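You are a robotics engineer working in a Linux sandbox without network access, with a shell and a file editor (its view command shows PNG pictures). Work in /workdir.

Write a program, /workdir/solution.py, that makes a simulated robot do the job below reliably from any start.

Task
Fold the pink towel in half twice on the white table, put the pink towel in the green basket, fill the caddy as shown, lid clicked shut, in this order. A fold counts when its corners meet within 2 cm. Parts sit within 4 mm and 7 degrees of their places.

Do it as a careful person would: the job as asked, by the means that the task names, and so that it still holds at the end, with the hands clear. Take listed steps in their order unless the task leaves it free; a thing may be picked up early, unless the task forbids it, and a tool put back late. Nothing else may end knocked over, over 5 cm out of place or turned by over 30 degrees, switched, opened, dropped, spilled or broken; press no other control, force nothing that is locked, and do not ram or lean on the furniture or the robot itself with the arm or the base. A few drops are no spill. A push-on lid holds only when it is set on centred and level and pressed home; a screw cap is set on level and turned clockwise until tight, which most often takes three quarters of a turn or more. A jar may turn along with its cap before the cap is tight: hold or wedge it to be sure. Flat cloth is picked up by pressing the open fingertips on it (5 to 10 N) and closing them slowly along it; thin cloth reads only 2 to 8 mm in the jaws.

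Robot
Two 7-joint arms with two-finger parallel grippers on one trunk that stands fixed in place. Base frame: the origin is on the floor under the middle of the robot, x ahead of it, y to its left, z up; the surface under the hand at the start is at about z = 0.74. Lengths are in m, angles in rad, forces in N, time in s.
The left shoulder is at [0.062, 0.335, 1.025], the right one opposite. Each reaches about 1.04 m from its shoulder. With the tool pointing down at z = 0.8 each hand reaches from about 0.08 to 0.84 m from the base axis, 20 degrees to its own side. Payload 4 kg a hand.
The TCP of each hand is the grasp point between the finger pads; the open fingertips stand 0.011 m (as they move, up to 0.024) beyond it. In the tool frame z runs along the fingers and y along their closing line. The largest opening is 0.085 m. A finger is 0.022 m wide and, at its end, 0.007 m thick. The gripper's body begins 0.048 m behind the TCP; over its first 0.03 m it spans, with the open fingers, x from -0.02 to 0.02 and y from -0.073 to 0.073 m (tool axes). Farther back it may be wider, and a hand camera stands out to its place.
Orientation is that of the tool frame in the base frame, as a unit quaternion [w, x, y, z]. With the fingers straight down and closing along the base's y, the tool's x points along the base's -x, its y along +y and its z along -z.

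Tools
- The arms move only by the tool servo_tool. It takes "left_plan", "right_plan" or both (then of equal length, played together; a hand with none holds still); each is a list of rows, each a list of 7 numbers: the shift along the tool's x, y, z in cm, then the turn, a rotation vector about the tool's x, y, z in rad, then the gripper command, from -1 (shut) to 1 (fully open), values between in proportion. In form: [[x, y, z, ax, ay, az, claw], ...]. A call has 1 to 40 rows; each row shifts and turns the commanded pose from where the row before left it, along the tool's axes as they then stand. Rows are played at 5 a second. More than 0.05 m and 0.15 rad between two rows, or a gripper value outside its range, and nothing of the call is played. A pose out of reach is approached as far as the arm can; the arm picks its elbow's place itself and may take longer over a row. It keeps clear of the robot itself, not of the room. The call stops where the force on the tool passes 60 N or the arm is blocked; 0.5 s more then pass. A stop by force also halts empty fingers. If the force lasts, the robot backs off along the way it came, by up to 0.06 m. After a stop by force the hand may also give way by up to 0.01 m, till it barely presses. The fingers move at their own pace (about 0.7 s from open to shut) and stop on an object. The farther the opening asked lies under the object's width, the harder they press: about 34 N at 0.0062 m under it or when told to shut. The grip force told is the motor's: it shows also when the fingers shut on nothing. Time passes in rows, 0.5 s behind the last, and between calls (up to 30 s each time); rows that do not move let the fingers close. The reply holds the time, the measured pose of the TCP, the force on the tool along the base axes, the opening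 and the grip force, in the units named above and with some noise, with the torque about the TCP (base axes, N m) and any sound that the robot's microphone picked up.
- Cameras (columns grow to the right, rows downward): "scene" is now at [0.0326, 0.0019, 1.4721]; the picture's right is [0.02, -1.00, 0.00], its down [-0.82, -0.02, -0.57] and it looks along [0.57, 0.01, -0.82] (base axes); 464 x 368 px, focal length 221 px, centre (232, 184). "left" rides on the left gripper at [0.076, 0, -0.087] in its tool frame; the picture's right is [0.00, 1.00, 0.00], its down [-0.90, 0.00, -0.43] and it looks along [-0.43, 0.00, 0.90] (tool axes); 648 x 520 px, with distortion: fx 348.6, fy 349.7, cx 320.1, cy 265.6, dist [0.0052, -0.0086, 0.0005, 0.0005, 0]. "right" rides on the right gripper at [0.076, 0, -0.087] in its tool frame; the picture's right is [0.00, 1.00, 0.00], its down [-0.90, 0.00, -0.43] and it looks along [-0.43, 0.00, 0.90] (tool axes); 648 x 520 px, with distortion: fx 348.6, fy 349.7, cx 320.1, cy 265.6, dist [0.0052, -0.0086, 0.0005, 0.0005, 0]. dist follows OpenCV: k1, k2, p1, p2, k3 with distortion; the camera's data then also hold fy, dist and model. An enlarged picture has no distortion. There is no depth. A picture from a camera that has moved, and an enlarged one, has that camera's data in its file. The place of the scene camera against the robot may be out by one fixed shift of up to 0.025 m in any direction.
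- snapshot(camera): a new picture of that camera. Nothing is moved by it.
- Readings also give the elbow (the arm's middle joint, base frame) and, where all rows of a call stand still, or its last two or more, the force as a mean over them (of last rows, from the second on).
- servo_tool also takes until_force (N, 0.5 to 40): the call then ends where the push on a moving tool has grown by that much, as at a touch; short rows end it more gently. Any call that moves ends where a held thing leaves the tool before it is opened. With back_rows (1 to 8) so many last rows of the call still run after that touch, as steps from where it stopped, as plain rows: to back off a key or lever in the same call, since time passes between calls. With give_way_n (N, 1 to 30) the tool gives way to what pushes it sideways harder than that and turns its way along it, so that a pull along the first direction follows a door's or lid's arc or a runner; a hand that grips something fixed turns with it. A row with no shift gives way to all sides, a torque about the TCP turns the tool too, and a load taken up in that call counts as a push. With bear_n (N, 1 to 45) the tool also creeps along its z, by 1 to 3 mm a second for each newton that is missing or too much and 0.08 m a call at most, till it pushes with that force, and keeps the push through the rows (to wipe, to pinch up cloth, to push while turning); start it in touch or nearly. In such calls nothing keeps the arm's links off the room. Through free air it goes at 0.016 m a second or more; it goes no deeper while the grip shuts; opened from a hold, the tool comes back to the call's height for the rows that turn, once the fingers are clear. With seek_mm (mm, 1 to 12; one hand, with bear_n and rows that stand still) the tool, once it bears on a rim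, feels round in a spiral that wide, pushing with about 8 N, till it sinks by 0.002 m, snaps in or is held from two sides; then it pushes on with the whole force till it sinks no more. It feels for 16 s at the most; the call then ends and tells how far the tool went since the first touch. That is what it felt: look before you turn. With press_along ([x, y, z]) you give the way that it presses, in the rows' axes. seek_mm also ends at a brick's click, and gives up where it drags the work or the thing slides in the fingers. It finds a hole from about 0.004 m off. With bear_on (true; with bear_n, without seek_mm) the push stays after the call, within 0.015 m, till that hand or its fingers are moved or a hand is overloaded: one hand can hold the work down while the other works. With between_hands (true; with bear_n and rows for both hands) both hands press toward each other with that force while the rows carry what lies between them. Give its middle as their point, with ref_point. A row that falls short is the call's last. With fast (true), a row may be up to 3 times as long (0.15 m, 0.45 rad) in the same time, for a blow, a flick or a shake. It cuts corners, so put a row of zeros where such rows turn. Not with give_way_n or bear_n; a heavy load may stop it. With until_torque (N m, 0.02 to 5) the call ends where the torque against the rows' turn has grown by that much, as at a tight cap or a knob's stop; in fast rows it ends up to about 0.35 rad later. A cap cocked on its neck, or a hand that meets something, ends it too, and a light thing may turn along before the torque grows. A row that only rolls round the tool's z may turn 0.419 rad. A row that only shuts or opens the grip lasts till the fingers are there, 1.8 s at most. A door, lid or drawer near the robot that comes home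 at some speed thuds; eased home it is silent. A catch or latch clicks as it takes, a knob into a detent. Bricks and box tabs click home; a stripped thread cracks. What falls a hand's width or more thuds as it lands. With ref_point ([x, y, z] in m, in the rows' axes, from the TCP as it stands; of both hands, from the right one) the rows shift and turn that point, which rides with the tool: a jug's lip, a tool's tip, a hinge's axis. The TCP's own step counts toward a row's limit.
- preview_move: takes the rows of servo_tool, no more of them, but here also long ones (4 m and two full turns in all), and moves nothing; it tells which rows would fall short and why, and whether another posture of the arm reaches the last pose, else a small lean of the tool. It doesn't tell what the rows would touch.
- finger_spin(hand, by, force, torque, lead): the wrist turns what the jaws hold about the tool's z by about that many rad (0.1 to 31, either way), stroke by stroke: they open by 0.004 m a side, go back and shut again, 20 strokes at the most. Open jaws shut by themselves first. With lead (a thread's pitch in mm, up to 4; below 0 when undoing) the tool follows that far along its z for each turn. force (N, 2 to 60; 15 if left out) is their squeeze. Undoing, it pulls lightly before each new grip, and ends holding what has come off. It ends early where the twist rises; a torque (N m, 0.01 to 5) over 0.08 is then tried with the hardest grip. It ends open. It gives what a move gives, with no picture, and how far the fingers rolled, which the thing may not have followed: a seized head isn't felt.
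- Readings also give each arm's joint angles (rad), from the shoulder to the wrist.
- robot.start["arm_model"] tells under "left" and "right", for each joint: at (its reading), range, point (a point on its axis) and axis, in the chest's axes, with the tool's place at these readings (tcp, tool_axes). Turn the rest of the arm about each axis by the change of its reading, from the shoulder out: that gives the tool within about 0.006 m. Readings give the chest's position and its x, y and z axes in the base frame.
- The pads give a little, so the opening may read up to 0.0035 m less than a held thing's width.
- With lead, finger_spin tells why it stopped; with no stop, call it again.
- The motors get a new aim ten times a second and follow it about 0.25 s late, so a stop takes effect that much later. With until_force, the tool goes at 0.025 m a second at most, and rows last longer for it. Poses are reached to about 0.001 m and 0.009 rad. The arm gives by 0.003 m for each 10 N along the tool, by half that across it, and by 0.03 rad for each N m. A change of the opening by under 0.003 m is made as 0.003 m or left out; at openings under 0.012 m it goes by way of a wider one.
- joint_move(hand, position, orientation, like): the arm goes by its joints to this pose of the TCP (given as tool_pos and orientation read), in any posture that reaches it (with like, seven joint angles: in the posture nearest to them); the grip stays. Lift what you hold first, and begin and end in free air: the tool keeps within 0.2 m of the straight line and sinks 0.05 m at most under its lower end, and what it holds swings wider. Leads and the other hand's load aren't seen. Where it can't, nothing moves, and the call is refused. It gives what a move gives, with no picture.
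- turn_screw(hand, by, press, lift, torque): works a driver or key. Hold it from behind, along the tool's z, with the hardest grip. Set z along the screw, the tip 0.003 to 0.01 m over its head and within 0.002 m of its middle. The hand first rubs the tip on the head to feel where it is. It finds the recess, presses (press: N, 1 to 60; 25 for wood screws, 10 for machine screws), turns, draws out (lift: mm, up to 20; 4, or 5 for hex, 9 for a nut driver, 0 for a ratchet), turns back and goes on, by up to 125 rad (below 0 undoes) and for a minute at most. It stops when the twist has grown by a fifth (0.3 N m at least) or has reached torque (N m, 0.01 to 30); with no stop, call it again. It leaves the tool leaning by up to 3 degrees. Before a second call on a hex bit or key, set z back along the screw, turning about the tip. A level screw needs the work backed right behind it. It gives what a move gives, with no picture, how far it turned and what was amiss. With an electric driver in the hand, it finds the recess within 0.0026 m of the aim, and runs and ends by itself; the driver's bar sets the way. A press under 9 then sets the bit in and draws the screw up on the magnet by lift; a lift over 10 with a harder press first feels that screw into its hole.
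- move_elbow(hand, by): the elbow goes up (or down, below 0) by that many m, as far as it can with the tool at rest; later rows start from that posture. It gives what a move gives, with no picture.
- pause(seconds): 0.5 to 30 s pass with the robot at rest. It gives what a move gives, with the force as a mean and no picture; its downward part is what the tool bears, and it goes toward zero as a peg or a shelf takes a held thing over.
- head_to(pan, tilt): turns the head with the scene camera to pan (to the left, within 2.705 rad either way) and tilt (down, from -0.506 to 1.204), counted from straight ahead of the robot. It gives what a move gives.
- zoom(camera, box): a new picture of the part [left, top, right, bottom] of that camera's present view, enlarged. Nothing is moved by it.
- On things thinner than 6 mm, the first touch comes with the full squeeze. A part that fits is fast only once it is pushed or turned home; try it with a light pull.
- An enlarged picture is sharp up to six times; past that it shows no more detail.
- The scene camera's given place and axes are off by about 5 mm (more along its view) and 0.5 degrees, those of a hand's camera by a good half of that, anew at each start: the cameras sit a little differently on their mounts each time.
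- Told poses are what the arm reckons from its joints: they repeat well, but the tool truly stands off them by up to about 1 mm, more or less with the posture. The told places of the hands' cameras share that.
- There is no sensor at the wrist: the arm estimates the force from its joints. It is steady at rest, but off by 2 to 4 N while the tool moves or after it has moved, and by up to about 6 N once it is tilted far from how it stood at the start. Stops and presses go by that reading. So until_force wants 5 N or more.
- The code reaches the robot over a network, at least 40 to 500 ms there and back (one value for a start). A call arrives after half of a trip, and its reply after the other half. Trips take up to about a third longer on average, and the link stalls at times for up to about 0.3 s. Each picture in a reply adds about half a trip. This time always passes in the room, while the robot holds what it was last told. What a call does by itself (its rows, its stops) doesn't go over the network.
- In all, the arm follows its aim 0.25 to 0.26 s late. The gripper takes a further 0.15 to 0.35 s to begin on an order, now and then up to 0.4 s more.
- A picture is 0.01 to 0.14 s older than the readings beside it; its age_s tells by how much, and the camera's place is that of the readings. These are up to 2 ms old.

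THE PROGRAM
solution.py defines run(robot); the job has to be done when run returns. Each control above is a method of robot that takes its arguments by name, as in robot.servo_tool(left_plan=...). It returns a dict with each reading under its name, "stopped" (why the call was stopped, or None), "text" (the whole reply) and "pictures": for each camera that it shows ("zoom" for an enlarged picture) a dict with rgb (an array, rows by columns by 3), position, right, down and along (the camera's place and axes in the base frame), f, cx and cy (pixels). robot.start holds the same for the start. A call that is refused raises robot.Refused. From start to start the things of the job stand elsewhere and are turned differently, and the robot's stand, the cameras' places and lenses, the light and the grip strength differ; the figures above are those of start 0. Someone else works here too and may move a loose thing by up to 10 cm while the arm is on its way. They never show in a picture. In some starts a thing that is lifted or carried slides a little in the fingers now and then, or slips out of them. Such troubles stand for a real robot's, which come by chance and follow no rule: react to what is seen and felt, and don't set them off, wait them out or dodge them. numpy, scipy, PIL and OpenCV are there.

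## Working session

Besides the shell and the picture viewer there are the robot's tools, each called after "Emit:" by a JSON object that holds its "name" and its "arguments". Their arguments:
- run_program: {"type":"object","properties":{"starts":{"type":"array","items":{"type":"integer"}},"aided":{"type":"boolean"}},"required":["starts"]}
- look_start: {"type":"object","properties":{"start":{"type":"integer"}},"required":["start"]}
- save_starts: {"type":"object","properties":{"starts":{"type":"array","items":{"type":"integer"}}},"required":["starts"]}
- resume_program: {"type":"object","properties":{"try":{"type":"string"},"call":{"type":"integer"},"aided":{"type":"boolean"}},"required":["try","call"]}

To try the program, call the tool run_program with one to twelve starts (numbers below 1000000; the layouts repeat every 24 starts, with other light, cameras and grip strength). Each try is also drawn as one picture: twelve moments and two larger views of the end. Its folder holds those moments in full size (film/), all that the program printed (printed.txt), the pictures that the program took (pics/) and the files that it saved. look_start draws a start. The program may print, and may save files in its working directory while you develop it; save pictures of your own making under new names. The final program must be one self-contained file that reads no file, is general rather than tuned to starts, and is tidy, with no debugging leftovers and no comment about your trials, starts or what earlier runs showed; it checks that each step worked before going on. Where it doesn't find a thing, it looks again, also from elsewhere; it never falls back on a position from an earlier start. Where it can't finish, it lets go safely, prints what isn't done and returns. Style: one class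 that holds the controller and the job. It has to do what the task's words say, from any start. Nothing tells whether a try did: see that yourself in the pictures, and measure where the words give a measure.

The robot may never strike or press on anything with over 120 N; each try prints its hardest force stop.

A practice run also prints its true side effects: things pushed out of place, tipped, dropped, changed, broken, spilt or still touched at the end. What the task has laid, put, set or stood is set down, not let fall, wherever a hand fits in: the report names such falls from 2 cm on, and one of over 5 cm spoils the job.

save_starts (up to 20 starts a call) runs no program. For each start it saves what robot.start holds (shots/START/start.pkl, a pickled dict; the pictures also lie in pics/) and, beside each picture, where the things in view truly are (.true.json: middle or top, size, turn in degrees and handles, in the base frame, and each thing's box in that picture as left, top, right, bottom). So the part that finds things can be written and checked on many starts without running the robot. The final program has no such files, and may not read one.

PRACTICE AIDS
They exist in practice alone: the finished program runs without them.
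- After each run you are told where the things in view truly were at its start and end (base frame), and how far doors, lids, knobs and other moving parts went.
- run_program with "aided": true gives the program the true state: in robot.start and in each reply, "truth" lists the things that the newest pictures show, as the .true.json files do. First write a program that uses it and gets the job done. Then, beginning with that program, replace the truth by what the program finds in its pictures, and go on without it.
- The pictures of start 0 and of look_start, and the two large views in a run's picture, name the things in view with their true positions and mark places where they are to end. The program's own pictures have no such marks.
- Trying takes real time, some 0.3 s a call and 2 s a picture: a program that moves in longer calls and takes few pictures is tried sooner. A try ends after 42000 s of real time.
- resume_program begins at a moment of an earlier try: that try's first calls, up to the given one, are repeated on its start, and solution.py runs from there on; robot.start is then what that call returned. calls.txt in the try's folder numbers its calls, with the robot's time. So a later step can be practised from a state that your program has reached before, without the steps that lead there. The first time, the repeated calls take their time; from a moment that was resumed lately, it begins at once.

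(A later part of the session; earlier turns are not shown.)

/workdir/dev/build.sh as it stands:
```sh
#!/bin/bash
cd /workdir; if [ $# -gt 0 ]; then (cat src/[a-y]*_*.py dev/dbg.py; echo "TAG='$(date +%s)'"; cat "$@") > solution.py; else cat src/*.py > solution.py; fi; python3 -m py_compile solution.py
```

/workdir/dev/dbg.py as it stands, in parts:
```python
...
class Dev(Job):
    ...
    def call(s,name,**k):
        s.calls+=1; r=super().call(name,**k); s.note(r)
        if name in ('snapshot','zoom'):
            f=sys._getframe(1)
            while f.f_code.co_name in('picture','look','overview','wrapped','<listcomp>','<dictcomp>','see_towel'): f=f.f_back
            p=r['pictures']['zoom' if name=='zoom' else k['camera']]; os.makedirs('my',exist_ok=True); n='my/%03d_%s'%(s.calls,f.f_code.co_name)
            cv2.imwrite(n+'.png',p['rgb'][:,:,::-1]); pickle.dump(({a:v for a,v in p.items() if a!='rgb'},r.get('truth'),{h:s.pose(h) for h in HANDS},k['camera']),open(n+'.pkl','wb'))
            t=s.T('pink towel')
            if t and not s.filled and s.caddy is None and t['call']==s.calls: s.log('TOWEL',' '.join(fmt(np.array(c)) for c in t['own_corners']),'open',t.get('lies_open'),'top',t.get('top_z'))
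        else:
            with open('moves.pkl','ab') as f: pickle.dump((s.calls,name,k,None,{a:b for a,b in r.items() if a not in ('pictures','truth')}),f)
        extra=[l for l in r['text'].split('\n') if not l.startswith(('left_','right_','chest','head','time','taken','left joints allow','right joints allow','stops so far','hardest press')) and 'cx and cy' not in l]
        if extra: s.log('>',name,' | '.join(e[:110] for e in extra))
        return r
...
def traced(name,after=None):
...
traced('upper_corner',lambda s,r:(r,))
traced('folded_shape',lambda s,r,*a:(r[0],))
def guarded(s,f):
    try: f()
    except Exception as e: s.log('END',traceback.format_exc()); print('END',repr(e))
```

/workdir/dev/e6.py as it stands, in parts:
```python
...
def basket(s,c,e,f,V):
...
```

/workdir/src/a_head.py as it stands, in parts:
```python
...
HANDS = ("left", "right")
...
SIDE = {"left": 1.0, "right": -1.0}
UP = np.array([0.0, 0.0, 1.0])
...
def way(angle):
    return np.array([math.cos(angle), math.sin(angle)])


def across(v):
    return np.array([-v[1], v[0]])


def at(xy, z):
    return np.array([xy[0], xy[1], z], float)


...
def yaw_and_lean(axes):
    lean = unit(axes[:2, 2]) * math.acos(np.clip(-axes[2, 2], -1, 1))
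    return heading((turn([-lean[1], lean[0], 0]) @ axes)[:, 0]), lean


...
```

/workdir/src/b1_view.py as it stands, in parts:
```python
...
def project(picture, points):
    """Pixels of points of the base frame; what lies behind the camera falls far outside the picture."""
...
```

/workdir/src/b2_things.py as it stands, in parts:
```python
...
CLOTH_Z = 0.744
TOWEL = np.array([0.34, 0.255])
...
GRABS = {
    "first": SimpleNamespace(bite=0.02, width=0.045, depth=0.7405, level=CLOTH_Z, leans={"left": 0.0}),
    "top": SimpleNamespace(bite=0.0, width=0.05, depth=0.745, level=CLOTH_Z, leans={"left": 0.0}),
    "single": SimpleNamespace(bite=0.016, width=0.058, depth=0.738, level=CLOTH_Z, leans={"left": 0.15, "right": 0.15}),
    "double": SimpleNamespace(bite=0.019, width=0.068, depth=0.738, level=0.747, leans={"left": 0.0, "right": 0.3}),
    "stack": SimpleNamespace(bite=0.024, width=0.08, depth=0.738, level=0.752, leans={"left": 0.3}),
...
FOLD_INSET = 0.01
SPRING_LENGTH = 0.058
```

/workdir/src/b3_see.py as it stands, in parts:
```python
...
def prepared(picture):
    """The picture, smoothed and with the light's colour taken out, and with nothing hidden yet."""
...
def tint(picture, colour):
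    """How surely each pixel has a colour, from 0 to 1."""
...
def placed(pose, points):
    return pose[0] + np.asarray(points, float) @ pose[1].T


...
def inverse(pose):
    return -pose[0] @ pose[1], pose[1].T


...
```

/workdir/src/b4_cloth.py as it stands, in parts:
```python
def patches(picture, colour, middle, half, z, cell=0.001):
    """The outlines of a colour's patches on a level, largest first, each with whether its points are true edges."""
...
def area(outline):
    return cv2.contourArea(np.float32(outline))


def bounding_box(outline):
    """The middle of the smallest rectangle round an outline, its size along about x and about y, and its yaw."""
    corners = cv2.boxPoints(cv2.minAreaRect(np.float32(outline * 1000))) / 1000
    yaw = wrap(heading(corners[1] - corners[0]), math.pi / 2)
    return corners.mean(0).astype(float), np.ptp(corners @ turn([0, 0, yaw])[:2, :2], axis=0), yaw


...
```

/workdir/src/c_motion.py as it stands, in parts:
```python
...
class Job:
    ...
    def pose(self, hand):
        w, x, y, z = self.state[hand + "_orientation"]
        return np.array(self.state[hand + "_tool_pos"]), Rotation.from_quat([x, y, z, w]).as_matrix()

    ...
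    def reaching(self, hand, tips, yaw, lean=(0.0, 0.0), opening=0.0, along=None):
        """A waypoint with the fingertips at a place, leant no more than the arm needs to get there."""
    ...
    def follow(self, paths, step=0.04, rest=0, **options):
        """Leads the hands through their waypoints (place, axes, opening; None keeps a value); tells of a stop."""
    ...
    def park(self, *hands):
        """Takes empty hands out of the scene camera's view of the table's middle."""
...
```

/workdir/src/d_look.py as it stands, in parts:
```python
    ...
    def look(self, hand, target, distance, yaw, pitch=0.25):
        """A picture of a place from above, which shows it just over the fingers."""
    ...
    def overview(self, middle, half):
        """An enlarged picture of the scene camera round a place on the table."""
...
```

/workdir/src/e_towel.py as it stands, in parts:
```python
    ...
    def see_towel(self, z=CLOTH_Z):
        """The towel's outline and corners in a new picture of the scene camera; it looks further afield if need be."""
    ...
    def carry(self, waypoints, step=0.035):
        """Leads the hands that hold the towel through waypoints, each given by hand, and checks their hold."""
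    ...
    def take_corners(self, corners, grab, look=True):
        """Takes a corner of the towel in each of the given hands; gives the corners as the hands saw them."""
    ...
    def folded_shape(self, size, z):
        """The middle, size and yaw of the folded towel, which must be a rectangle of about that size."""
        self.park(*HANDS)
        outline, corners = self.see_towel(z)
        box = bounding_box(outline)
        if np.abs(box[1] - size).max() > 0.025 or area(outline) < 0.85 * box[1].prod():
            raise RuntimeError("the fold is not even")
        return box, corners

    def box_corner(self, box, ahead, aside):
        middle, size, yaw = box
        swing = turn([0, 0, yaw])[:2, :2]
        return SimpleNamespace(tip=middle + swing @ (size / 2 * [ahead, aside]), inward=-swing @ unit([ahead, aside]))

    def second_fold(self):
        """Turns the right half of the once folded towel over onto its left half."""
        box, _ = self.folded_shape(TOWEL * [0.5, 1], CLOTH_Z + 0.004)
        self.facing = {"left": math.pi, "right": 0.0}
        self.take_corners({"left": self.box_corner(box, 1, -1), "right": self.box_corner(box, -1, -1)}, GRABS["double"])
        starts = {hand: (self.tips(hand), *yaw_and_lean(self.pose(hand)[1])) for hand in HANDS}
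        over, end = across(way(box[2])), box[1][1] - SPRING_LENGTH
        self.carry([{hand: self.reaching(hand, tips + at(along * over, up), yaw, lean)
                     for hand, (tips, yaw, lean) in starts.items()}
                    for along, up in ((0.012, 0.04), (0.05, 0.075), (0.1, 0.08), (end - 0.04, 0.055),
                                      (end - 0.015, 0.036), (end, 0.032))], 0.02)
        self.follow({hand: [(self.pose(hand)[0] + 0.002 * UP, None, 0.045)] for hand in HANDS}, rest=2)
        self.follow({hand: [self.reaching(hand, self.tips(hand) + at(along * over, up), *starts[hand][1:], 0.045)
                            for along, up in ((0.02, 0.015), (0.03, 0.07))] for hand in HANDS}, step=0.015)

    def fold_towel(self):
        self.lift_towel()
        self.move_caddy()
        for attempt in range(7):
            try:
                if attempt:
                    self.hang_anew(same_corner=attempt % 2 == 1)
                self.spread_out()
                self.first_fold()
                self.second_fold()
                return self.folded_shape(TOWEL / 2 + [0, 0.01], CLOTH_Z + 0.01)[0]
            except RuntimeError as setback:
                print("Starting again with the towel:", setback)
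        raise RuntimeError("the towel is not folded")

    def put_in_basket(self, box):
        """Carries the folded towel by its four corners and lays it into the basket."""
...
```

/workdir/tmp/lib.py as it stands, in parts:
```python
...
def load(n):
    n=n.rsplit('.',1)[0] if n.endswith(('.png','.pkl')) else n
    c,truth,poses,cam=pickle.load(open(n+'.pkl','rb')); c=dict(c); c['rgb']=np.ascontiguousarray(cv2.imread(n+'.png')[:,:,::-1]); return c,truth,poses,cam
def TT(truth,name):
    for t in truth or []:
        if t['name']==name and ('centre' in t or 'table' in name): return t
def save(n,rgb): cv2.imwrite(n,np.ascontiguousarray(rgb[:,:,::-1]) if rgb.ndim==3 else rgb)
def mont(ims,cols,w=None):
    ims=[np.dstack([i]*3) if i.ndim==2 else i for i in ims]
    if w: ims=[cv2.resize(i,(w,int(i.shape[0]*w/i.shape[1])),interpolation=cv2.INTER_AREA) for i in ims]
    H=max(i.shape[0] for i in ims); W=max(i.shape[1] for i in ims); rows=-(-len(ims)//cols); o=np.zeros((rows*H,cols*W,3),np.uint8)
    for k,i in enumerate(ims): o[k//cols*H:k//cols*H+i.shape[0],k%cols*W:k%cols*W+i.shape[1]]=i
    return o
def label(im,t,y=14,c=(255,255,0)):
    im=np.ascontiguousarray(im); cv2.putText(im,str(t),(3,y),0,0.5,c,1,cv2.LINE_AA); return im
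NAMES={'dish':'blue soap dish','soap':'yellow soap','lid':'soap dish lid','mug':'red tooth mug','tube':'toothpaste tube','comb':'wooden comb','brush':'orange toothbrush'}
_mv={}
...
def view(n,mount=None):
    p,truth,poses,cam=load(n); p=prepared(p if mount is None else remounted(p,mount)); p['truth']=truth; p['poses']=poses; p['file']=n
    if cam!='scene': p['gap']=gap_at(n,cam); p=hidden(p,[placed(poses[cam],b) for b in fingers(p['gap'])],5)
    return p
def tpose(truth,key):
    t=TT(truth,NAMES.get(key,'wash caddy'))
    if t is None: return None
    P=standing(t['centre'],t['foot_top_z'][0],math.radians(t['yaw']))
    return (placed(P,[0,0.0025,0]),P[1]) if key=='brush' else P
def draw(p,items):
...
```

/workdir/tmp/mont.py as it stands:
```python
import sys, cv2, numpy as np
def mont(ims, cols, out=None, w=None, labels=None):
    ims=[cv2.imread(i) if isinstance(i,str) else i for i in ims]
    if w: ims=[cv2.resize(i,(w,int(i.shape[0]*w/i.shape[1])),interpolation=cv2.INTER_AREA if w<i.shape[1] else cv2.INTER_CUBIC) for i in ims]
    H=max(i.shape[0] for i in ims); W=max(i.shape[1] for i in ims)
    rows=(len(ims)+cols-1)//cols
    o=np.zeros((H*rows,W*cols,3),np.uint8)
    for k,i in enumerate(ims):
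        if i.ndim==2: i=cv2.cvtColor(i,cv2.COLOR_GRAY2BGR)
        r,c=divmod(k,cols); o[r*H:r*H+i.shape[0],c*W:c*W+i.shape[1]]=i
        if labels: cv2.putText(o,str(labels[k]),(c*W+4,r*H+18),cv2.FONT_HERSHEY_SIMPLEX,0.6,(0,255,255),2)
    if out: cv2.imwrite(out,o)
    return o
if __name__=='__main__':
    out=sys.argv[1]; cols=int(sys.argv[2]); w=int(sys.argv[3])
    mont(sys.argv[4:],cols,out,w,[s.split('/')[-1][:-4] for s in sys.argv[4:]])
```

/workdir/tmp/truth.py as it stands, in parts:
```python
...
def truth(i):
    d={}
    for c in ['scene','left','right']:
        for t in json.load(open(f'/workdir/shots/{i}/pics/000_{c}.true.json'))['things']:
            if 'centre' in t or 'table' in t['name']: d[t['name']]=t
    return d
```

View /workdir/tmp/m.png

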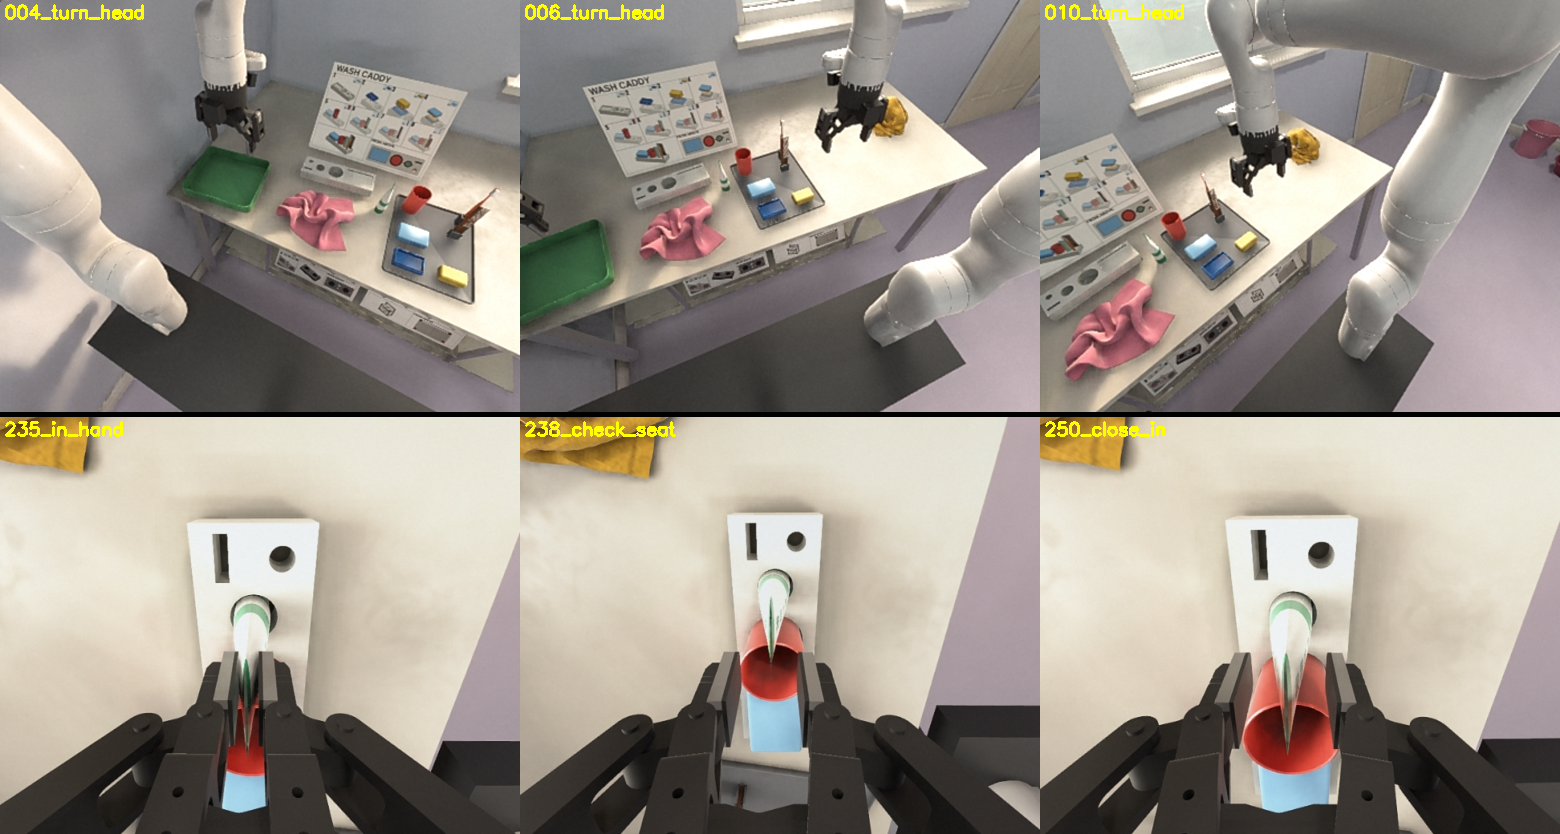

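```bash
cd /workdir; cat tmp/lib.py; cat > tmp/t12.py <<'E'
exec(open('/workdir/tmp/lib.py').read())
import pickle
for n in ('004','006','010'):
    f='runs/026_start13/my/%s_turn_head'%n
    p,tr,poses,cam=pickle.load(open(f+'.pkl','rb')); p['rgb']=cv2.imread(f+'.png')[:,:,::-1]; P=prepared(p)
    d=[t for t in tr if t['name']=='blue soap dish'][0]; px=project(P,[d['centre']])[0].astype(int)
    print(d['centre'],px,P['hsv'][px[1]-3:px[1]+4:2,px[0]-6:px[0]+7:3].reshape(-1,3).round(2)[::2].tolist())
    print([(bounding_box(o)[0].round(3),round(area(o),4)) for o,_ in patches(P,'blue',np.array([.476,-.17]),(.15,.4),.76,.003)])
E
python3 tmp/t12.py
```

```text
import sys,glob,pickle,json,os
sys.path.insert(0,'/workdir/tmp')
src=''.join(open(f).read() for f in sorted(glob.glob('/workdir/src/[a-y]*_*.py')))
exec(compile(src,'src','exec'))
np.set_printoptions(precision=4,suppress=True,linewidth=200)
def load(n):
    n=n.rsplit('.',1)[0] if n.endswith(('.png','.pkl')) else n
    c,truth,poses,cam=pickle.load(open(n+'.pkl','rb')); c=dict(c); c['rgb']=np.ascontiguousarray(cv2.imread(n+'.png')[:,:,::-1]); return c,truth,poses,cam
def TT(truth,name):
    for t in truth or []:
        if t['name']==name and ('centre' in t or 'table' in name): return t
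def save(n,rgb): cv2.imwrite(n,np.ascontiguousarray(rgb[:,:,::-1]) if rgb.ndim==3 else rgb)
def mont(ims,cols,w=None):
    ims=[np.dstack([i]*3) if i.ndim==2 else i for i in ims]
    if w: ims=[cv2.resize(i,(w,int(i.shape[0]*w/i.shape[1])),interpolation=cv2.INTER_AREA) for i in ims]
    H=max(i.shape[0] for i in ims); W=max(i.shape[1] for i in ims); rows=-(-len(ims)//cols); o=np.zeros((rows*H,cols*W,3),np.uint8)
    for k,i in enumerate(ims): o[k//cols*H:k//cols*H+i.shape[0],k%cols*W:k%cols*W+i.shape[1]]=i
    return o
def label(im,t,y=14,c=(255,255,0)):
    im=np.ascontiguousarray(im); cv2.putText(im,str(t),(3,y),0,0.5,c,1,cv2.LINE_AA); return im
NAMES={'dish':'blue soap dish','soap':'yellow soap','lid':'soap dish lid','mug':'red tooth mug','tube':'toothpaste tube','comb':'wooden comb','brush':'orange toothbrush'}
_mv={}
def gap_at(n,hand):
    d=n.split('/my/')[0]; k=int(n.split('/my/')[1].split('_')[0])
    if d not in _mv:
        L=[]; f=open(d+'/moves.pkl','rb')
        while True:
            try: L.append(pickle.load(f))
            except EOFError: break
        _mv[d]=L
    return [m for m in _mv[d] if m[0]<k][-1][4][hand+'_opening']
def view(n,mount=None):
    p,truth,poses,cam=load(n); p=prepared(p if mount is None else remounted(p,mount)); p['truth']=truth; p['poses']=poses; p['file']=n
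    if cam!='scene': p['gap']=gap_at(n,cam); p=hidden(p,[placed(poses[cam],b) for b in fingers(p['gap'])],5)
    return p
def tpose(truth,key):
    t=TT(truth,NAMES.get(key,'wash caddy'))
    if t is None: return None
    P=standing(t['centre'],t['foot_top_z'][0],math.radians(t['yaw']))
    return (placed(P,[0,0.0025,0]),P[1]) if key=='brush' else P
def draw(p,items):
    im=p['rgb'].copy(); im[p['open']<0.5]=im[p['open']<0.5]//2+np.array([60,0,60],np.uint8)
    for key,pose in items:
        if pose is None: continue
        if key=='caddy':
            for u,v in project(p,placed(pose,CADDY_EDGES[0])): cv2.circle(im,(int(u*8),int(v*8)),6,(255,0,0),-1,cv2.LINE_AA,3)
        else:
            for pc in PARTS[key].pieces: cv2.polylines(im,[cv2.convexHull((project(p,placed(pose,pc))*8).astype(np.int32))],True,(0,255,255),1,cv2.LINE_AA,3)
    return im
def yaw_of(pose): return heading(pose[1][:,0])
[0.489, -0.194, 0.754] [361 235] [[212.3800048828125, 0.6499999761581421, 0.5799999833106995], [214.1999969482422, 0.5600000023841858, 0.5699999928474426], [216.2100067138672, 0.4399999976158142, 0.5600000023841858], [213.58999633789062, 0.5899999737739563, 0.5600000023841858], [215.24000549316406, 0.4300000071525574, 0.6100000143051147], [214.80999755859375, 0.5799999833106995, 0.41999998688697815], [214.57000732421875, 0.49000000953674316, 0.5699999928474426], [214.6699981689453, 0.36000001430511475, 0.6600000262260437], [215.82000732421875, 0.5199999809265137, 0.3799999952316284], [215.07000732421875, 0.47999998927116394, 0.5600000023841858]]
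[(array([ 0.497, -0.195]), 0.0019)]
[0.489, -0.194, 0.754] [222 190] [[213.61000061035156, 0.6600000262260437, 0.5299999713897705], [214.9600067138672, 0.5400000214576721, 0.5699999928474426], [215.6699981689453, 0.3799999952316284, 0.6299999952316284], [213.7100067138672, 0.6399999856948853, 0.5699999928474426], [215.36000061035156, 0.4699999988079071, 0.6299999952316284], [212.9600067138672, 0.6000000238418579, 0.5199999809265137], [213.83999633789062, 0.5899999737739563, 0.5799999833106995], [214.6300048828125, 0.5400000214576721, 0.4399999976158142], [213.7899932861328, 0.6200000047683716, 0.5199999809265137], [214.69000244140625, 0.47999998927116394, 0.4099999964237213]]
[(array([ 0.5  , -0.193]), 0.0019)]
[0.489, -0.194, 0.754] [157 241] [[213.86000061035156, 0.6499999761581421, 0.5], [213.92999267578125, 0.5, 0.6399999856948853], [214.11000061035156, 0.44999998807907104, 0.6200000047683716], [214.57000732421875, 0.6000000238418579, 0.5799999833106995], [214.52999877929688, 0.47999998927116394, 0.6200000047683716], [213.8000030517578, 0.6499999761581421, 0.5299999713897705], [214.22999572753906, 0.5299999713897705, 0.6200000047683716], [215.4600067138672, 0.38999998569488525, 0.4300000071525574], [213.86000061035156, 0.6200000047683716, 0.5699999928474426], [216.0399932861328, 0.46000000834465027, 0.41999998688697815]]
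[(array([ 0.502, -0.193]), 0.0018)]
```

```bash
cd /workdir; cat > tmp/t13.py <<'E'
exec(open('/workdir/tmp/lib.py').read())
ims=[]
for n in ('250_close_in','255_in_hand','258_in_hand','261_in_hand','265_in_hand','294_in_hand','297_check_seat'):
    p=view('runs/026_start20/my/'+n); t=TT(p['truth'],'orange toothbrush'); print(n,t, (placed(inverse(p['poses']['right']),t['centre'])*1000).round(1))
    ims.append(label(cv2.resize(p['rgb'][120:400,250:390],None,fx=1.6,fy=1.6,interpolation=cv2.INTER_CUBIC),n))
save('tmp/m.png',mont(ims,7))
E
python3 tmp/t13.py
```

```text
250_close_in {'name': 'orange toothbrush', 'centre': [0.634, -0.381, 0.833], 'size': [0.013, 0.018, 0.178], 'yaw': -88.0, 'tilt': 0, 'foot_top_z': [0.744, 0.922]} [-0.7 -1.9 80.5]
255_in_hand {'name': 'orange toothbrush', 'centre': [0.403, -0.752, 1.011], 'size': [0.013, 0.018, 0.178], 'yaw': -90.0, 'tilt': 2, 'foot_top_z': [0.921, 1.1]} [-1.6 -0.1 80.5]
258_in_hand {'name': 'orange toothbrush', 'centre': [0.404, -0.752, 0.914], 'size': [0.013, 0.018, 0.178], 'yaw': -91.0, 'tilt': 3, 'foot_top_z': [0.825, 1.004]} [-1.6 -0.2 81.4]
261_in_hand {'name': 'orange toothbrush', 'centre': [0.403, -0.751, 0.881], 'size': [0.013, 0.018, 0.178], 'yaw': -90.0, 'tilt': 3, 'foot_top_z': [0.791, 0.97]} [-1.6 -0.7 80.4]
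265_in_hand {'name': 'orange toothbrush', 'centre': [0.406, -0.752, 0.883], 'size': [0.013, 0.018, 0.178], 'yaw': -90.0, 'tilt': 3, 'foot_top_z': [0.794, 0.973]} [-0.8  0.2 81. ]
294_in_hand {'name': 'orange toothbrush', 'centre': [0.398, -0.752, 0.835], 'size': [0.013, 0.018, 0.178], 'yaw': -90.0, 'tilt': 2, 'foot_top_z': [0.746, 0.924]} [-1.9  0.1 80.9]
297_check_seat {'name': 'orange toothbrush', 'centre': [0.395, -0.753, 0.835], 'size': [0.013, 0.018, 0.178], 'yaw': -90.0, 'tilt': 4, 'foot_top_z': [0.745, 0.924]} [ -6.9   1.3 151.2]
```

View /workdir/tmp/m.png

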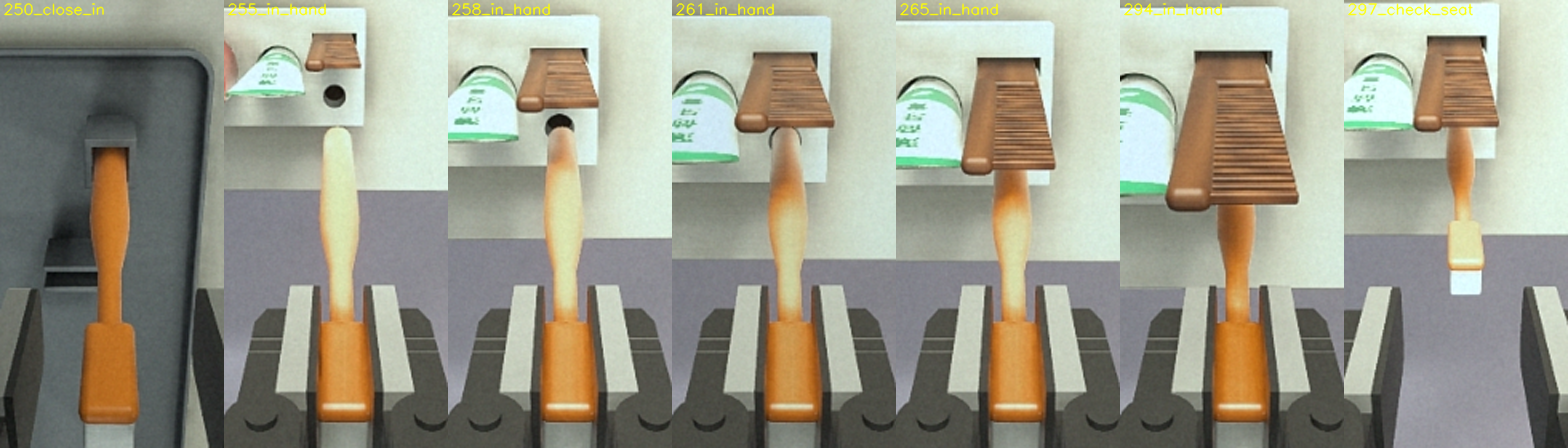

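```bash
cd /workdir; cat > tmp/t13.py <<'E'
exec(open('/workdir/tmp/lib.py').read())
from truth import truth
for i in range(24):
    T=truth(i); 
    try: print(i,[(T[n].get('tilt'),T[n]['yaw']) for n in ('orange toothbrush','wooden comb','grey toiletries tray')],end=' ')
    except Exception as e: print(i,'?',end=' ')
ims=[]
for n in ('243_locate','247_close_in'):
    p=view('runs/026_start20/my/'+n); P=tpose(p['truth'],'brush'); c=project(p,[placed(P,[0,0,.09])])[0].astype(int)
    im=draw(p,[('brush',P)]); 
    for I in (p['rgb'],im,np.uint8(255*tint(p,'orange'))): ims.append(cv2.resize(I[c[1]-90:c[1]+90,c[0]-45:c[0]+45],None,fx=2.8,fy=2.8,interpolation=cv2.INTER_CUBIC))
save('tmp/m.png',mont(ims,6))
E
cat tmp/truth.py; python3 tmp/t13.py
```

```text
import json
def truth(i):
    d={}
    for c in ['scene','left','right']:
        for t in json.load(open(f'/workdir/shots/{i}/pics/000_{c}.true.json'))['things']:
            if 'centre' in t or 'table' in t['name']: d[t['name']]=t
    return d
0 [(0, -102.0), (1, -102.0), (0, -102.0)] 1 [(0, -103.0), (2, -103.0), (0, -103.0)] 2 [(0, -86.0), (2, -86.0), (0, -86.0)] 3 [(0, -87.0), (2, -87.0), (0, -87.0)] 4 [(0, -84.0), (2, -84.0), (0, -84.0)] 5 [(0, -101.0), (2, -101.0), (0, -101.0)] 6 [(0, -87.0), (2, -87.0), (0, -87.0)] 7 [(0, -90.0), (2, -90.0), (0, -90.0)] 8 [(0, -99.0), (2, -99.0), (0, -99.0)] 9 [(0, -103.0), (2, -103.0), (0, -103.0)] 10 [(0, -85.0), (2, -85.0), (0, -85.0)] 11 [(0, -90.0), (2, -90.0), (0, -90.0)] 12 [(0, -91.0), (2, -91.0), (0, -91.0)] 13 [(0, -87.0), (2, -87.0), (0, -87.0)] 14 [(0, -93.0), (2, -93.0), (0, -93.0)] 15 [(0, -96.0), (2, -96.0), (0, -96.0)] 16 [(0, -89.0), (2, -89.0), (0, -89.0)] 17 [(0, -85.0), (2, -85.0), (0, -85.0)] 18 [(0, -90.0), (2, -90.0), (0, -90.0)] 19 [(0, -103.0), (2, -103.0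), (0, -103.0)] 20 [(0, -88.0), (2, -88.0), (0, -88.0)] 21 [(0, -89.0), (2, -89.0), (0, -89.0)] 22 [(0, -92.0), (2, -92.0), (0, -92.0)] 23 [(0, -85.0), (2, -85.0), (0, -85.0)] 
```

View /workdir/tmp/m.png

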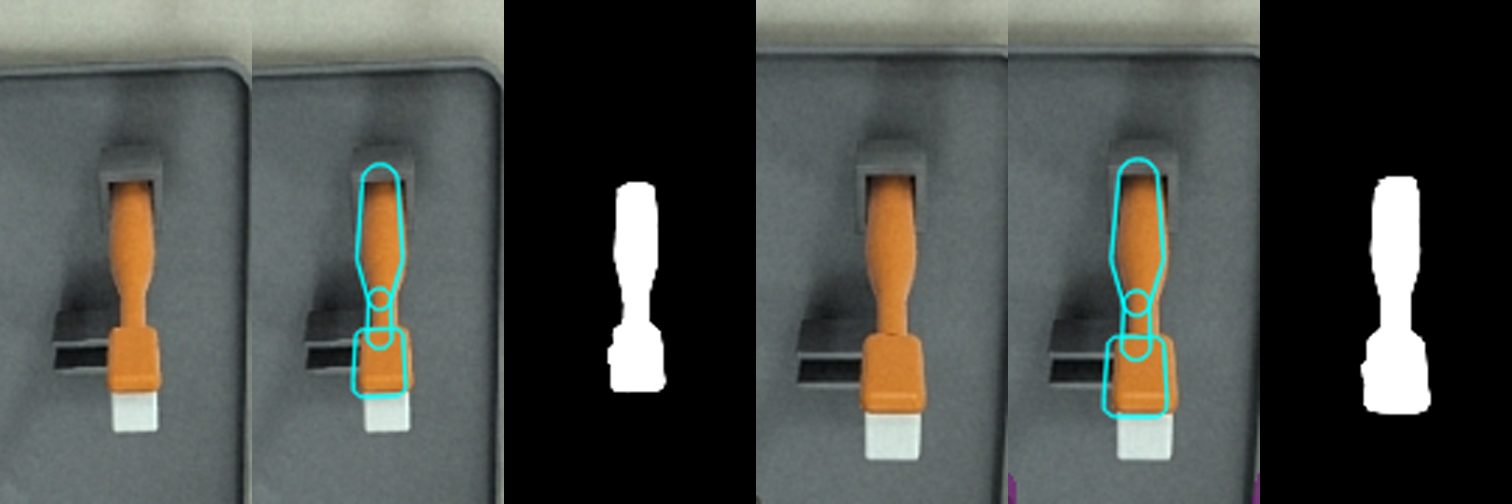

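```bash
cd /workdir; cat > tmp/t14.py <<'E'
exec(open('/workdir/tmp/lib.py').read())
for d in ('026_start20','026_start1','026_start5'):
  for f in sorted(glob.glob('runs/%s/my/*_locate.pkl'%d)):
    c,t,poses,cam=pickle.load(open(f,'rb')); y,l=yaw_and_lean(poses['right'][1]); print(f[5:],poses['right'][0],round(math.degrees(y)),l)
E
python3 tmp/t14.py | head -24; sed -n 238,246p runs/026_start20/calls.txt | cut -c1-250
```

```text
026_start20/my/019_locate.pkl [0.5713 0.0271 0.9439] 90 [0.0028 0.0057]
026_start20/my/039_locate.pkl [ 0.4345 -0.649   0.9431] 0 [-0.002 -0.002]
026_start20/my/059_locate.pkl [ 0.4381 -0.2589  0.9453] 2 [-0.0039 -0.0061]
026_start20/my/089_locate.pkl [ 0.4437 -0.3719  0.9501] 2 [ 0.    -0.002]
026_start20/my/119_locate.pkl [ 0.5298 -0.2552  0.945 ] 2 [0. 0.]
026_start20/my/154_locate.pkl [ 0.6131 -0.2971  0.9724] -67 [ 0.0017 -0.0011]
026_start20/my/184_locate.pkl [ 0.5211 -0.3778  0.9895] -32 [ 0. -0.]
026_start20/my/213_locate.pkl [ 0.5945 -0.3715  1.0012] 4 [ 0.0021 -0.0019]
026_start20/my/243_locate.pkl [ 0.6469 -0.381   1.0162] 0 [-0.002 -0.   ]
026_start20/my/301_locate.pkl [ 0.4038 -0.7662  1.0178] -90 [ 0.0014 -0.0014]
026_start20/my/356_locate.pkl [ 0.4007 -0.7671  1.0188] -90 [0.0028 0.    ]
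026_start20/my/358_locate.pkl [ 0.428  -0.7871  1.1141] -51 [ 0.0001 -0.0045]
026_start20/my/369_locate.pkl [ 0.4295 -0.7567  1.0125] -90 [-0.      0.0028]
026_start20/my/380_locate.pkl [ 0.4333 -0.7578  1.0124] -90 [0.0014 0.0014]
026_start20/my/392_locate.pkl [ 0.4334 -0.7568  1.013 ] -90 [-0.0014  0.0042]
026_start20/my/403_locate.pkl [ 0.4335 -0.7566  1.0128] -90 [0.0028 0.0028]
026_start20/my/414_locate.pkl [ 0.4322 -0.7573  1.0126] -90 [-0.0014 -0.0014]
026_start1/my/019_locate.pkl [0.5851 0.0197 0.9436] 90 [-0.     -0.0028]
026_start1/my/039_locate.pkl [ 0.4497 -0.6969  0.9437] 0 [ 0.    -0.006]
026_start1/my/061_locate.pkl [ 0.4595 -0.2837  0.9446] -13 [ 0.006  -0.0007]
026_start1/my/091_locate.pkl [ 0.4356 -0.395   0.9502] -13 [0.0024 0.0038]
026_start1/my/121_locate.pkl [ 0.5492 -0.3041  0.9448] -13 [ 0. -0.]
026_start1/my/156_locate.pkl [ 0.6442 -0.2821  0.9709] 90 [-0.0014  0.0042]
026_start1/my/186_locate.pkl [ 0.5785 -0.3681  0.9899] 77 [0.0044 0.0009]
238 379.7 s servo_tool
239 379.8 s snapshot
240 381.0 s servo_tool
241 388.5 s joint_move
242 390.1 s servo_tool
243 390.2 s snapshot
244 391.5 s joint_move
245 393.1 s servo_tool
246 393.9 s servo_tool
```

```bash
cd /workdir; cut -c1-230 runs/027_start9/log.txt | grep -v "^\[.*>" ; grep FINAL runs/026_start1/log.txt; cat tmp/tl.sh; ls runs/027_start9/my | grep png | tr '\n' ' '
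```

```text
[1 225s r1]  cwd /workdir/runs/027_start9 27
[2 225s r3]   TOWEL [0.468 -0.102 0.755] [0.454 0.141 0.751] [0.454 0.147 0.743] [0.475 -0.111 0.743] open 0.5 top 0.77
[2 225s r3]  folded_shape ([0.5475 0.023] [0.1801 0.2624] 0.06033)
[3 225s r4]  TOWEL [0.468 -0.102 0.755] [0.454 0.141 0.751] [0.454 0.147 0.743] [0.475 -0.111 0.743] open 0.5 top 0.77
[3 225s r4]  start near -0.1297 0.1299 far -0.1299 0.1299 SPREAD 0.2589
[7 234s r24]    TOWEL [0.468 -0.102 0.755] [0.454 0.141 0.751] [0.454 0.147 0.743] [0.475 -0.111 0.743] open 0.5 top 0.77
[8 234s r26]    TOWEL [0.468 -0.102 0.755] [0.454 0.141 0.751] [0.454 0.147 0.743] [0.475 -0.111 0.743] open 0.5 top 0.77
[11 244s r93]   gather (0.0071 0.0077) ([0.6045 -0.0858 0.74] [0.4971 -0.0908 0.7437])
[12 246s r123]  carry (0.0071 0.0077) ([0.5943 0.0647 0.7736] [0.4871 0.0605 0.7767])
[13 246s r126]  TOWEL [0.468 0.045 0.802] [0.442 0.114 0.749] [0.442 0.116 0.743] [0.469 0.048 0.775] open 0.24 top 0.813
[13 246s r126]  held near -0.01249 0.1093 far 0.05641 0.1224 SPREAD 0.07561
[15 248s r145]  TOWEL [0.477 0.122 0.815] [0.442 0.114 0.749] [0.442 0.116 0.743] [0.529 0.051 0.774] open 0.26 top 0.815
[15 248s r145]  open near -0.01449 0.1101 far 0.05535 0.1303 SPREAD 0.1086
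[20 260s r176]  TOWEL [0.447 0.148 0.746] [0.442 0.114 0.749] [0.442 0.116 0.743] [0.451 0.132 0.763] open 0.28 top 0.775
[20 260s r176]  end near -0.01449 0.1356 far -0.002971 0.1313 SPREAD 0.03437
[302 532s r1411]  FINAL dish err[-0.4 -0.1 -0.2] yaw0 tilt0.0/0
[302 532s r1411]  FINAL soap err[-0.4 0.9 0.5] yaw0 tilt0.0/0
[302 532s r1411]  FINAL lid err[-0.4 -0.1 0.5] yaw0 tilt0.0/0
[302 532s r1411]  FINAL mug err[0.9 -1 -0] yaw-27 tilt0.0/0
[302 532s r1411]  FINAL tube err[1.1 1 -0] yaw1 tilt0.0/0
[302 532s r1411]  FINAL comb err[-0.7 -1.7 0] yaw0 tilt0.0/0
[302 532s r1411]  FINAL brush err[-1.2 0.8 0] yaw0 tilt0.0/0
#!/bin/bash
# towel log: tl.sh run from to
awk -v a=$2 -v b=$3 '{n=substr($1,2)+0; if(n>=a&&n<=b)print}' runs/$1/log.txt | grep -v -e best_grip -e 'seen caddy' -e still_there -e gather | sed -E 's/ r[0-9]+\]/]/; s/inward=\[[^]]*\] //g; s/(flaw=0\.[0-9]{4})[0-9]*/\1/g; s/  +/ /g; s/ open [0-9.]+ top/ top/' | awk '{k=$0; sub(/^\[[^]]*\]/,"",k); if(!(k in S)||k!~/TOWEL/)print; S[k]=1}' | cut -c1-${4:-190}
002_folded_shape.png 003_state.png 007_seen_anew.png 008_seen_anew.png 013_state.png 015_state.png 020_state.png 
```

```bash
cd /workdir; python3 tmp/mont.py tmp/m.png 4 400 runs/027_start9/my/{003,013,015,020}_state.png; cat runs/027_start9/calls.txt | tail -25 | tr '\n' ';'
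```

```text
88 218.6 s servo_tool;89 220.1 s servo_tool;90 222.3 s joint_move;91 224.5 s joint_move;92 224.7 s zoom;93 225.0 s snapshot;94 225.3 s zoom;95 225.7 s zoom;96 229.7 s joint_move;97 232.3 s joint_move;98 234.0 s servo_tool;99 234.3 s snapshot;100 234.7 s snapshot;101 235.9 s servo_tool;102 238.0 s servo_tool;103 243.6 s servo_tool;104 246.5 s servo_tool;105 246.7 s zoom;106 248.2 s servo_tool;107 248.4 s zoom;108 250.7 s servo_tool;109 252.8 s servo_tool;110 256.6 s joint_move;111 259.9 s joint_move;112 260.1 s zoom;
```

View /workdir/tmp/m.png

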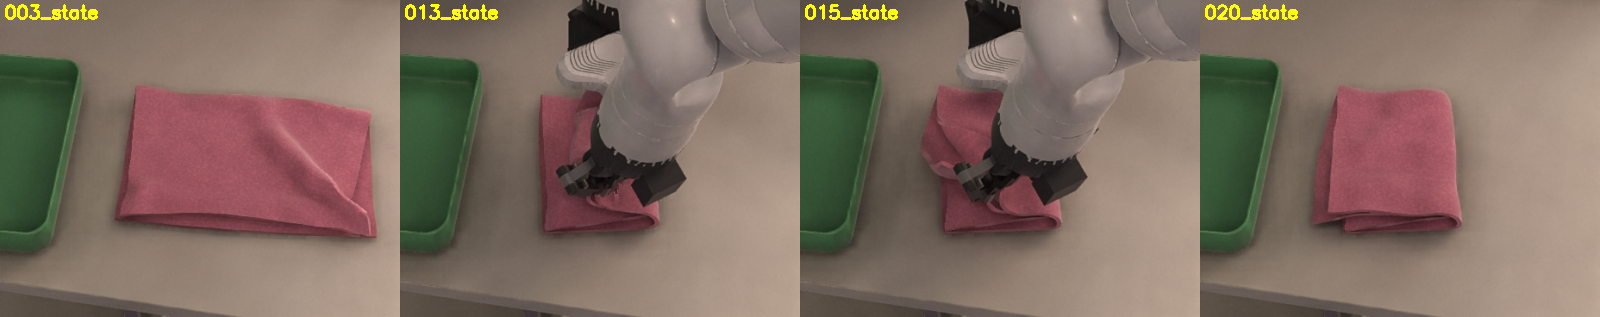

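```bash
cd /workdir; python3 - <<'E'
s=open('src/e_towel.py').read()
a=s.index('    def second_fold(self):'); b=s.index('    def fold_towel(self):')
s=s[:a]+'''    def second_fold(self):
        """Turns the right half of the once folded towel over; let go short of the left edge, it springs onto it."""
        def swing_over(*path):
            self.carry([{hand: self.reaching(hand, tips + at(travel[hand] - short * over, up), yaw, lean)
                         for hand, (tips, yaw, lean) in starts.items()} for short, up in path], 0.02)

        box = self.folded_shape(TOWEL * [0.5, 1], CLOTH_Z + 0.004)
        self.facing = {"left": math.pi, "right": 0.0}
        self.take_corners({hand: self.box_corner(box, SIDE[hand], -1) for hand in HANDS}, GRABS["double"])
        starts = {hand: (self.tips(hand), *yaw_and_lean(self.pose(hand)[1])) for hand in HANDS}
        over = across(way(box[2]))
        travel = {hand: 0.11 * over for hand in HANDS}
        swing_over((0.098, 0.035), (0.06, 0.058), (0.01, 0.055), (0.0, 0.052))
        corners, slid = self.see_towel(CLOTH_Z + 0.003)[1], np.zeros(2)
        for hand in ("right", "left"):
            before = self.box_corner(box, SIDE[hand], 1)
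            slid = min([corner.tip - before.tip for corner in corners if corner.inward @ before.inward > 0.9
                        and math.dist(corner.tip, before.tip) < 0.05], key=np.linalg.norm, default=0.6 * slid)
            travel[hand] = slid + over * (over @ (before.tip - starts[hand][0][:2]) - SPRING_LENGTH)
        swing_over((0.012, 0.042), (0.0, 0.036))
        self.follow({hand: [(self.pose(hand)[0] + 0.002 * UP, None, 0.045)] for hand in HANDS}, rest=2)
        self.follow({hand: [self.reaching(hand, self.tips(hand) + up * UP, *starts[hand][1:], 0.045)
                            for up in (0.03, 0.08)] for hand in HANDS}, step=0.015)

'''+s[b:]
s=s.replace('''        outline, corners = self.see_towel(z)
        box = bounding_box(outline)''','''        outline = self.see_towel(z)[0]
        box = bounding_box(outline)''').replace("        return box, corners\n","        return box\n").replace("CLOTH_Z + 0.01)[0]\n            except","CLOTH_Z + 0.01)\n            except")
open('src/e_towel.py','w').write(s)
s=open('src/b2_things.py').read().replace("SPRING_LENGTH = 0.058","SPRING_LENGTH = 0.083"); open('src/b2_things.py','w').write(s)
s=open('dev/dbg.py').read().replace("traced('folded_shape',lambda s,r,*a:(r[0],))","traced('folded_shape',lambda s,r,*a:(r,))")
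s=s.replace("'top',t.get('top_z'))","'top',t.get('top_z'),'SPREAD',max(math.dist(a[:2],b[:2]) for a in t['own_corners'] for b in t['own_corners']))")
open('dev/dbg.py','w').write(s)
E
cat > dev/h4.py <<'E'
def run(robot):
    s=Dev(robot)
    s.lane=SimpleNamespace(left=.2035,right=-.205,front=.395,middle=np.array([.545,.0335])); s.basket=(np.array([.505,.336]),np.array([.218,.247]),.07); s.scene_shift=np.array([.003,.006])
    def go():
        s.second_fold(); box=s.folded_shape(TOWEL / 2 + [0, 0.01], CLOTH_Z + 0.01)
        s.look('left',at(s.box_corner(box,-1,1).tip,0.755),0.2,-0.8,0.3)
        s.put_in_basket(box); s.look('left',at(s.basket[0],0.76),0.3,0.0); s.park('left'); s.overview(s.basket[0],0.17)
    guarded(s,go)
E
dev/build.sh dev/h4.py
```

```text
(no output)
```

Emit:
{"name": "resume_program", "arguments": {"try": "026_start9", "call": 92, "aided": true}}

```text
start 9: the program ran to its end; ended at 303 s after 41 calls; force stops 0; side effects: hand towel is still touched; picture: runs/029_start9/film.png
truly, at the start (base frame, m): pink towel middle [0.523, -0.013, 0.76], its own corners [[0.555, -0.006, 0.743], [0.455, 0.068, 0.746], [0.465, -0.153, 0.743], [0.629, -0.038, 0.806]], 37% lying open; white table top [0.78, -0.31, 0.74], turned -90.0 degrees; green basket top [0.505, 0.333, 0.744], turned -86.0 degrees; wash caddy middle [0.641, -0.076, 0.758], turned -145.0 degrees; blue soap dish middle [0.481, -0.28, 0.754], turned -103.0 degrees; yellow soap middle [0.456, -0.39, 0.757], turned -103.0 degrees; red tooth mug middle [0.676, -0.297, 0.788], turned -130.0 degrees; toothpaste tube middle [0.674, -0.391, 0.806], turned -39.0 degrees; wooden comb middle [0.6, -0.425, 0.819], turned -103.0 degrees; orange toothbrush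 middle [0.649, -0.452, 0.833], turned -103.0 degrees; soap dish lid middle [0.578, -0.294, 0.755], turned 168.0 degrees; grey toiletries tray middle [0.561, -0.355, 0.762], turned -103.0 degrees; green basket middle [0.505, 0.333, 0.76], turned -86.0 degrees
truly, at the end (base frame, m): pink towel middle [0.505, 0.322, 0.782], its own corners [[0.429, 0.378, 0.819], [0.452, 0.374, 0.803], [0.446, 0.376, 0.801], [0.445, 0.369, 0.806]], 18% lying open; white table top [0.78, -0.31, 0.74], turned -90.0 degrees; green basket top [0.505, 0.333, 0.744], turned -86.0 degrees; wash caddy middle [0.466, -0.698, 0.758], turned -90.0 degrees; blue soap dish middle [0.481, -0.28, 0.754], turned -103.0 degrees; yellow soap middle [0.456, -0.39, 0.757], turned -103.0 degrees; red tooth mug middle [0.676, -0.297, 0.788], turned -130.0 degrees; toothpaste tube middle [0.674, -0.391, 0.806], turned -39.0 degrees; wooden comb middle [0.6, -0.425, 0.819], turned -103.0 degrees; orange toothbrush middle [0.649, -0.452, 0.833], turned -103.0 degrees; soap dish lid middle [0.578, -0.294, 0.755], turned 168.0 degrees; green basket middle [0.505, 0.333, 0.76], turned -86.0 degrees; grey toiletries tray middle [0.561, -0.355, 0.762], turned -103.0 degrees
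END RuntimeError('the towel could not be carried: stopped in row 29 (left hand): the arm was blocked (upper arm on something outside); the commanded pose is now the measured one')
```

```bash
cd /workdir; tmp/tl.sh 029_start9 0 100 220 | grep -v '^ '; ls runs/029_start9/my runs/029_start9/film | grep png | tr '\n' ' '
```

```text
[1 225s] second_fold
[2 225s] TOWEL [0.468 -0.102 0.755] [0.454 0.141 0.751] [0.454 0.147 0.743] [0.475 -0.111 0.743] top 0.77 SPREAD 0.2589
[2 225s] folded_shape ([0.5478 0.0231] [0.1795 0.2624] 0.06033)
[6 234s] seen_anew left [0.6453 -0.1025] -> <tip=[0.6274 -0.098] angle=1.514 flaw=0.0002>
[7 234s] seen_anew right [0.4661 -0.1133] -> <tip=[0.4683 -0.108] angle=1.354 flaw=0.0018>
[10 244s] take_corners {left:<tip=[0.6274 -0.098] angle=1.514 flaw=0.0002> right:<tip=[0.4683 -0.108] angle=1.354 flaw=0.0018>} gaps (0.0077 0.0071) ([0.6036 -0.0857 0.7399] [0.4964 -0.0903 0.7437])
[11 246s] carry (0.0071 0.0071) ([0.5967 0.0237 0.7902] [0.489 0.0189 0.7926])
[12 246s] TOWEL [0.471 0.003 0.819] [0.441 0.113 0.749] [0.442 0.116 0.743] [0.471 0.005 0.794] top 0.829 SPREAD 0.1167
[13 248s] carry (0.0077 0.0071) ([0.5802 0.0671 0.7758] [0.4774 0.0351 0.7788])
[19 259s] TOWEL [0.428 0.128 0.755] [0.441 0.113 0.749] [0.441 0.116 0.743] [0.43 0.097 0.766] top 0.781 SPREAD 0.03106
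[19 259s] folded_shape ([0.5334 0.0824] [0.1813 0.1489] 0.2579)
[23 265s] put_in_basket
[26 269s] find_basket ([0.5054 0.3337] [0.22 0.2496] 0.06808) (0.505 0.333 0.76)
[29 274s] seen_anew left [0.4268 0.1313] -> <tip=[0.4283 0.1331] angle=1.415 flaw=0.0013>
[32 280s] > servo_tool stopped in row 3 (left hand): the held thing left the tool; the commanded pose is now the measured one
[32 280s] let_go left
[36 284s] TOWEL [0.431 0.134 0.753] [0.444 0.119 0.748] [0.445 0.121 0.743] [0.43 0.103 0.761] top 0.779 SPREAD 0.03102
[36 284s] seen_anew left [0.4283 0.1331] -> <tip=[0.4351 0.1399] angle=1.387 flaw=0.0018>
[39 295s] take_corners {left:<tip=[0.4351 0.1399] angle=1.387 flaw=0.0018>} gaps (0.0109) ([0.4651 0.1176 0.7434])
[40 302s] > servo_tool the left upper arm leant on something, up to 58 N | stopped in row 29 (left hand): the arm was blocked (upper arm on something outside); the commanded pose is now
[41 303s] > move_elbow left hand out of reach, approached as far as the arm can: row 1 | the left upper arm leant on something, up to 34 N
[41 303s] !! carry RuntimeError('the towel could not be carried: stopped in row 29 (left hand): the arm was blocked (upper arm on something outside); the commanded pose is now the measured one')
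[41 303s] !! put_in_basket RuntimeError('the towel could not be carried: stopped in row 29 (left hand): the arm was blocked (upper arm on something outside); the commanded pose is now the measured one')
[41 303s] END Traceback (most recent call last):
RuntimeError: the towel could not be carried: stopped in row 29 (left hand): the arm was blocked (upper arm on something outside); the commanded pose is now the measured one

00_224s.png 01_225s.png 02_225s.png 03_238s.png 04_252s.png 05_252s.png 06_265s.png 07_265s.png 08_280s.png 09_295s.png 10_295s.png 11_303s.png 002_folded_shape.png 006_seen_anew.png 007_seen_anew.png 012_second_fold.png 019_folded_shape.png 023_go.png 026_find_basket.png 029_seen_anew.png 036_seen_anew.png 
```

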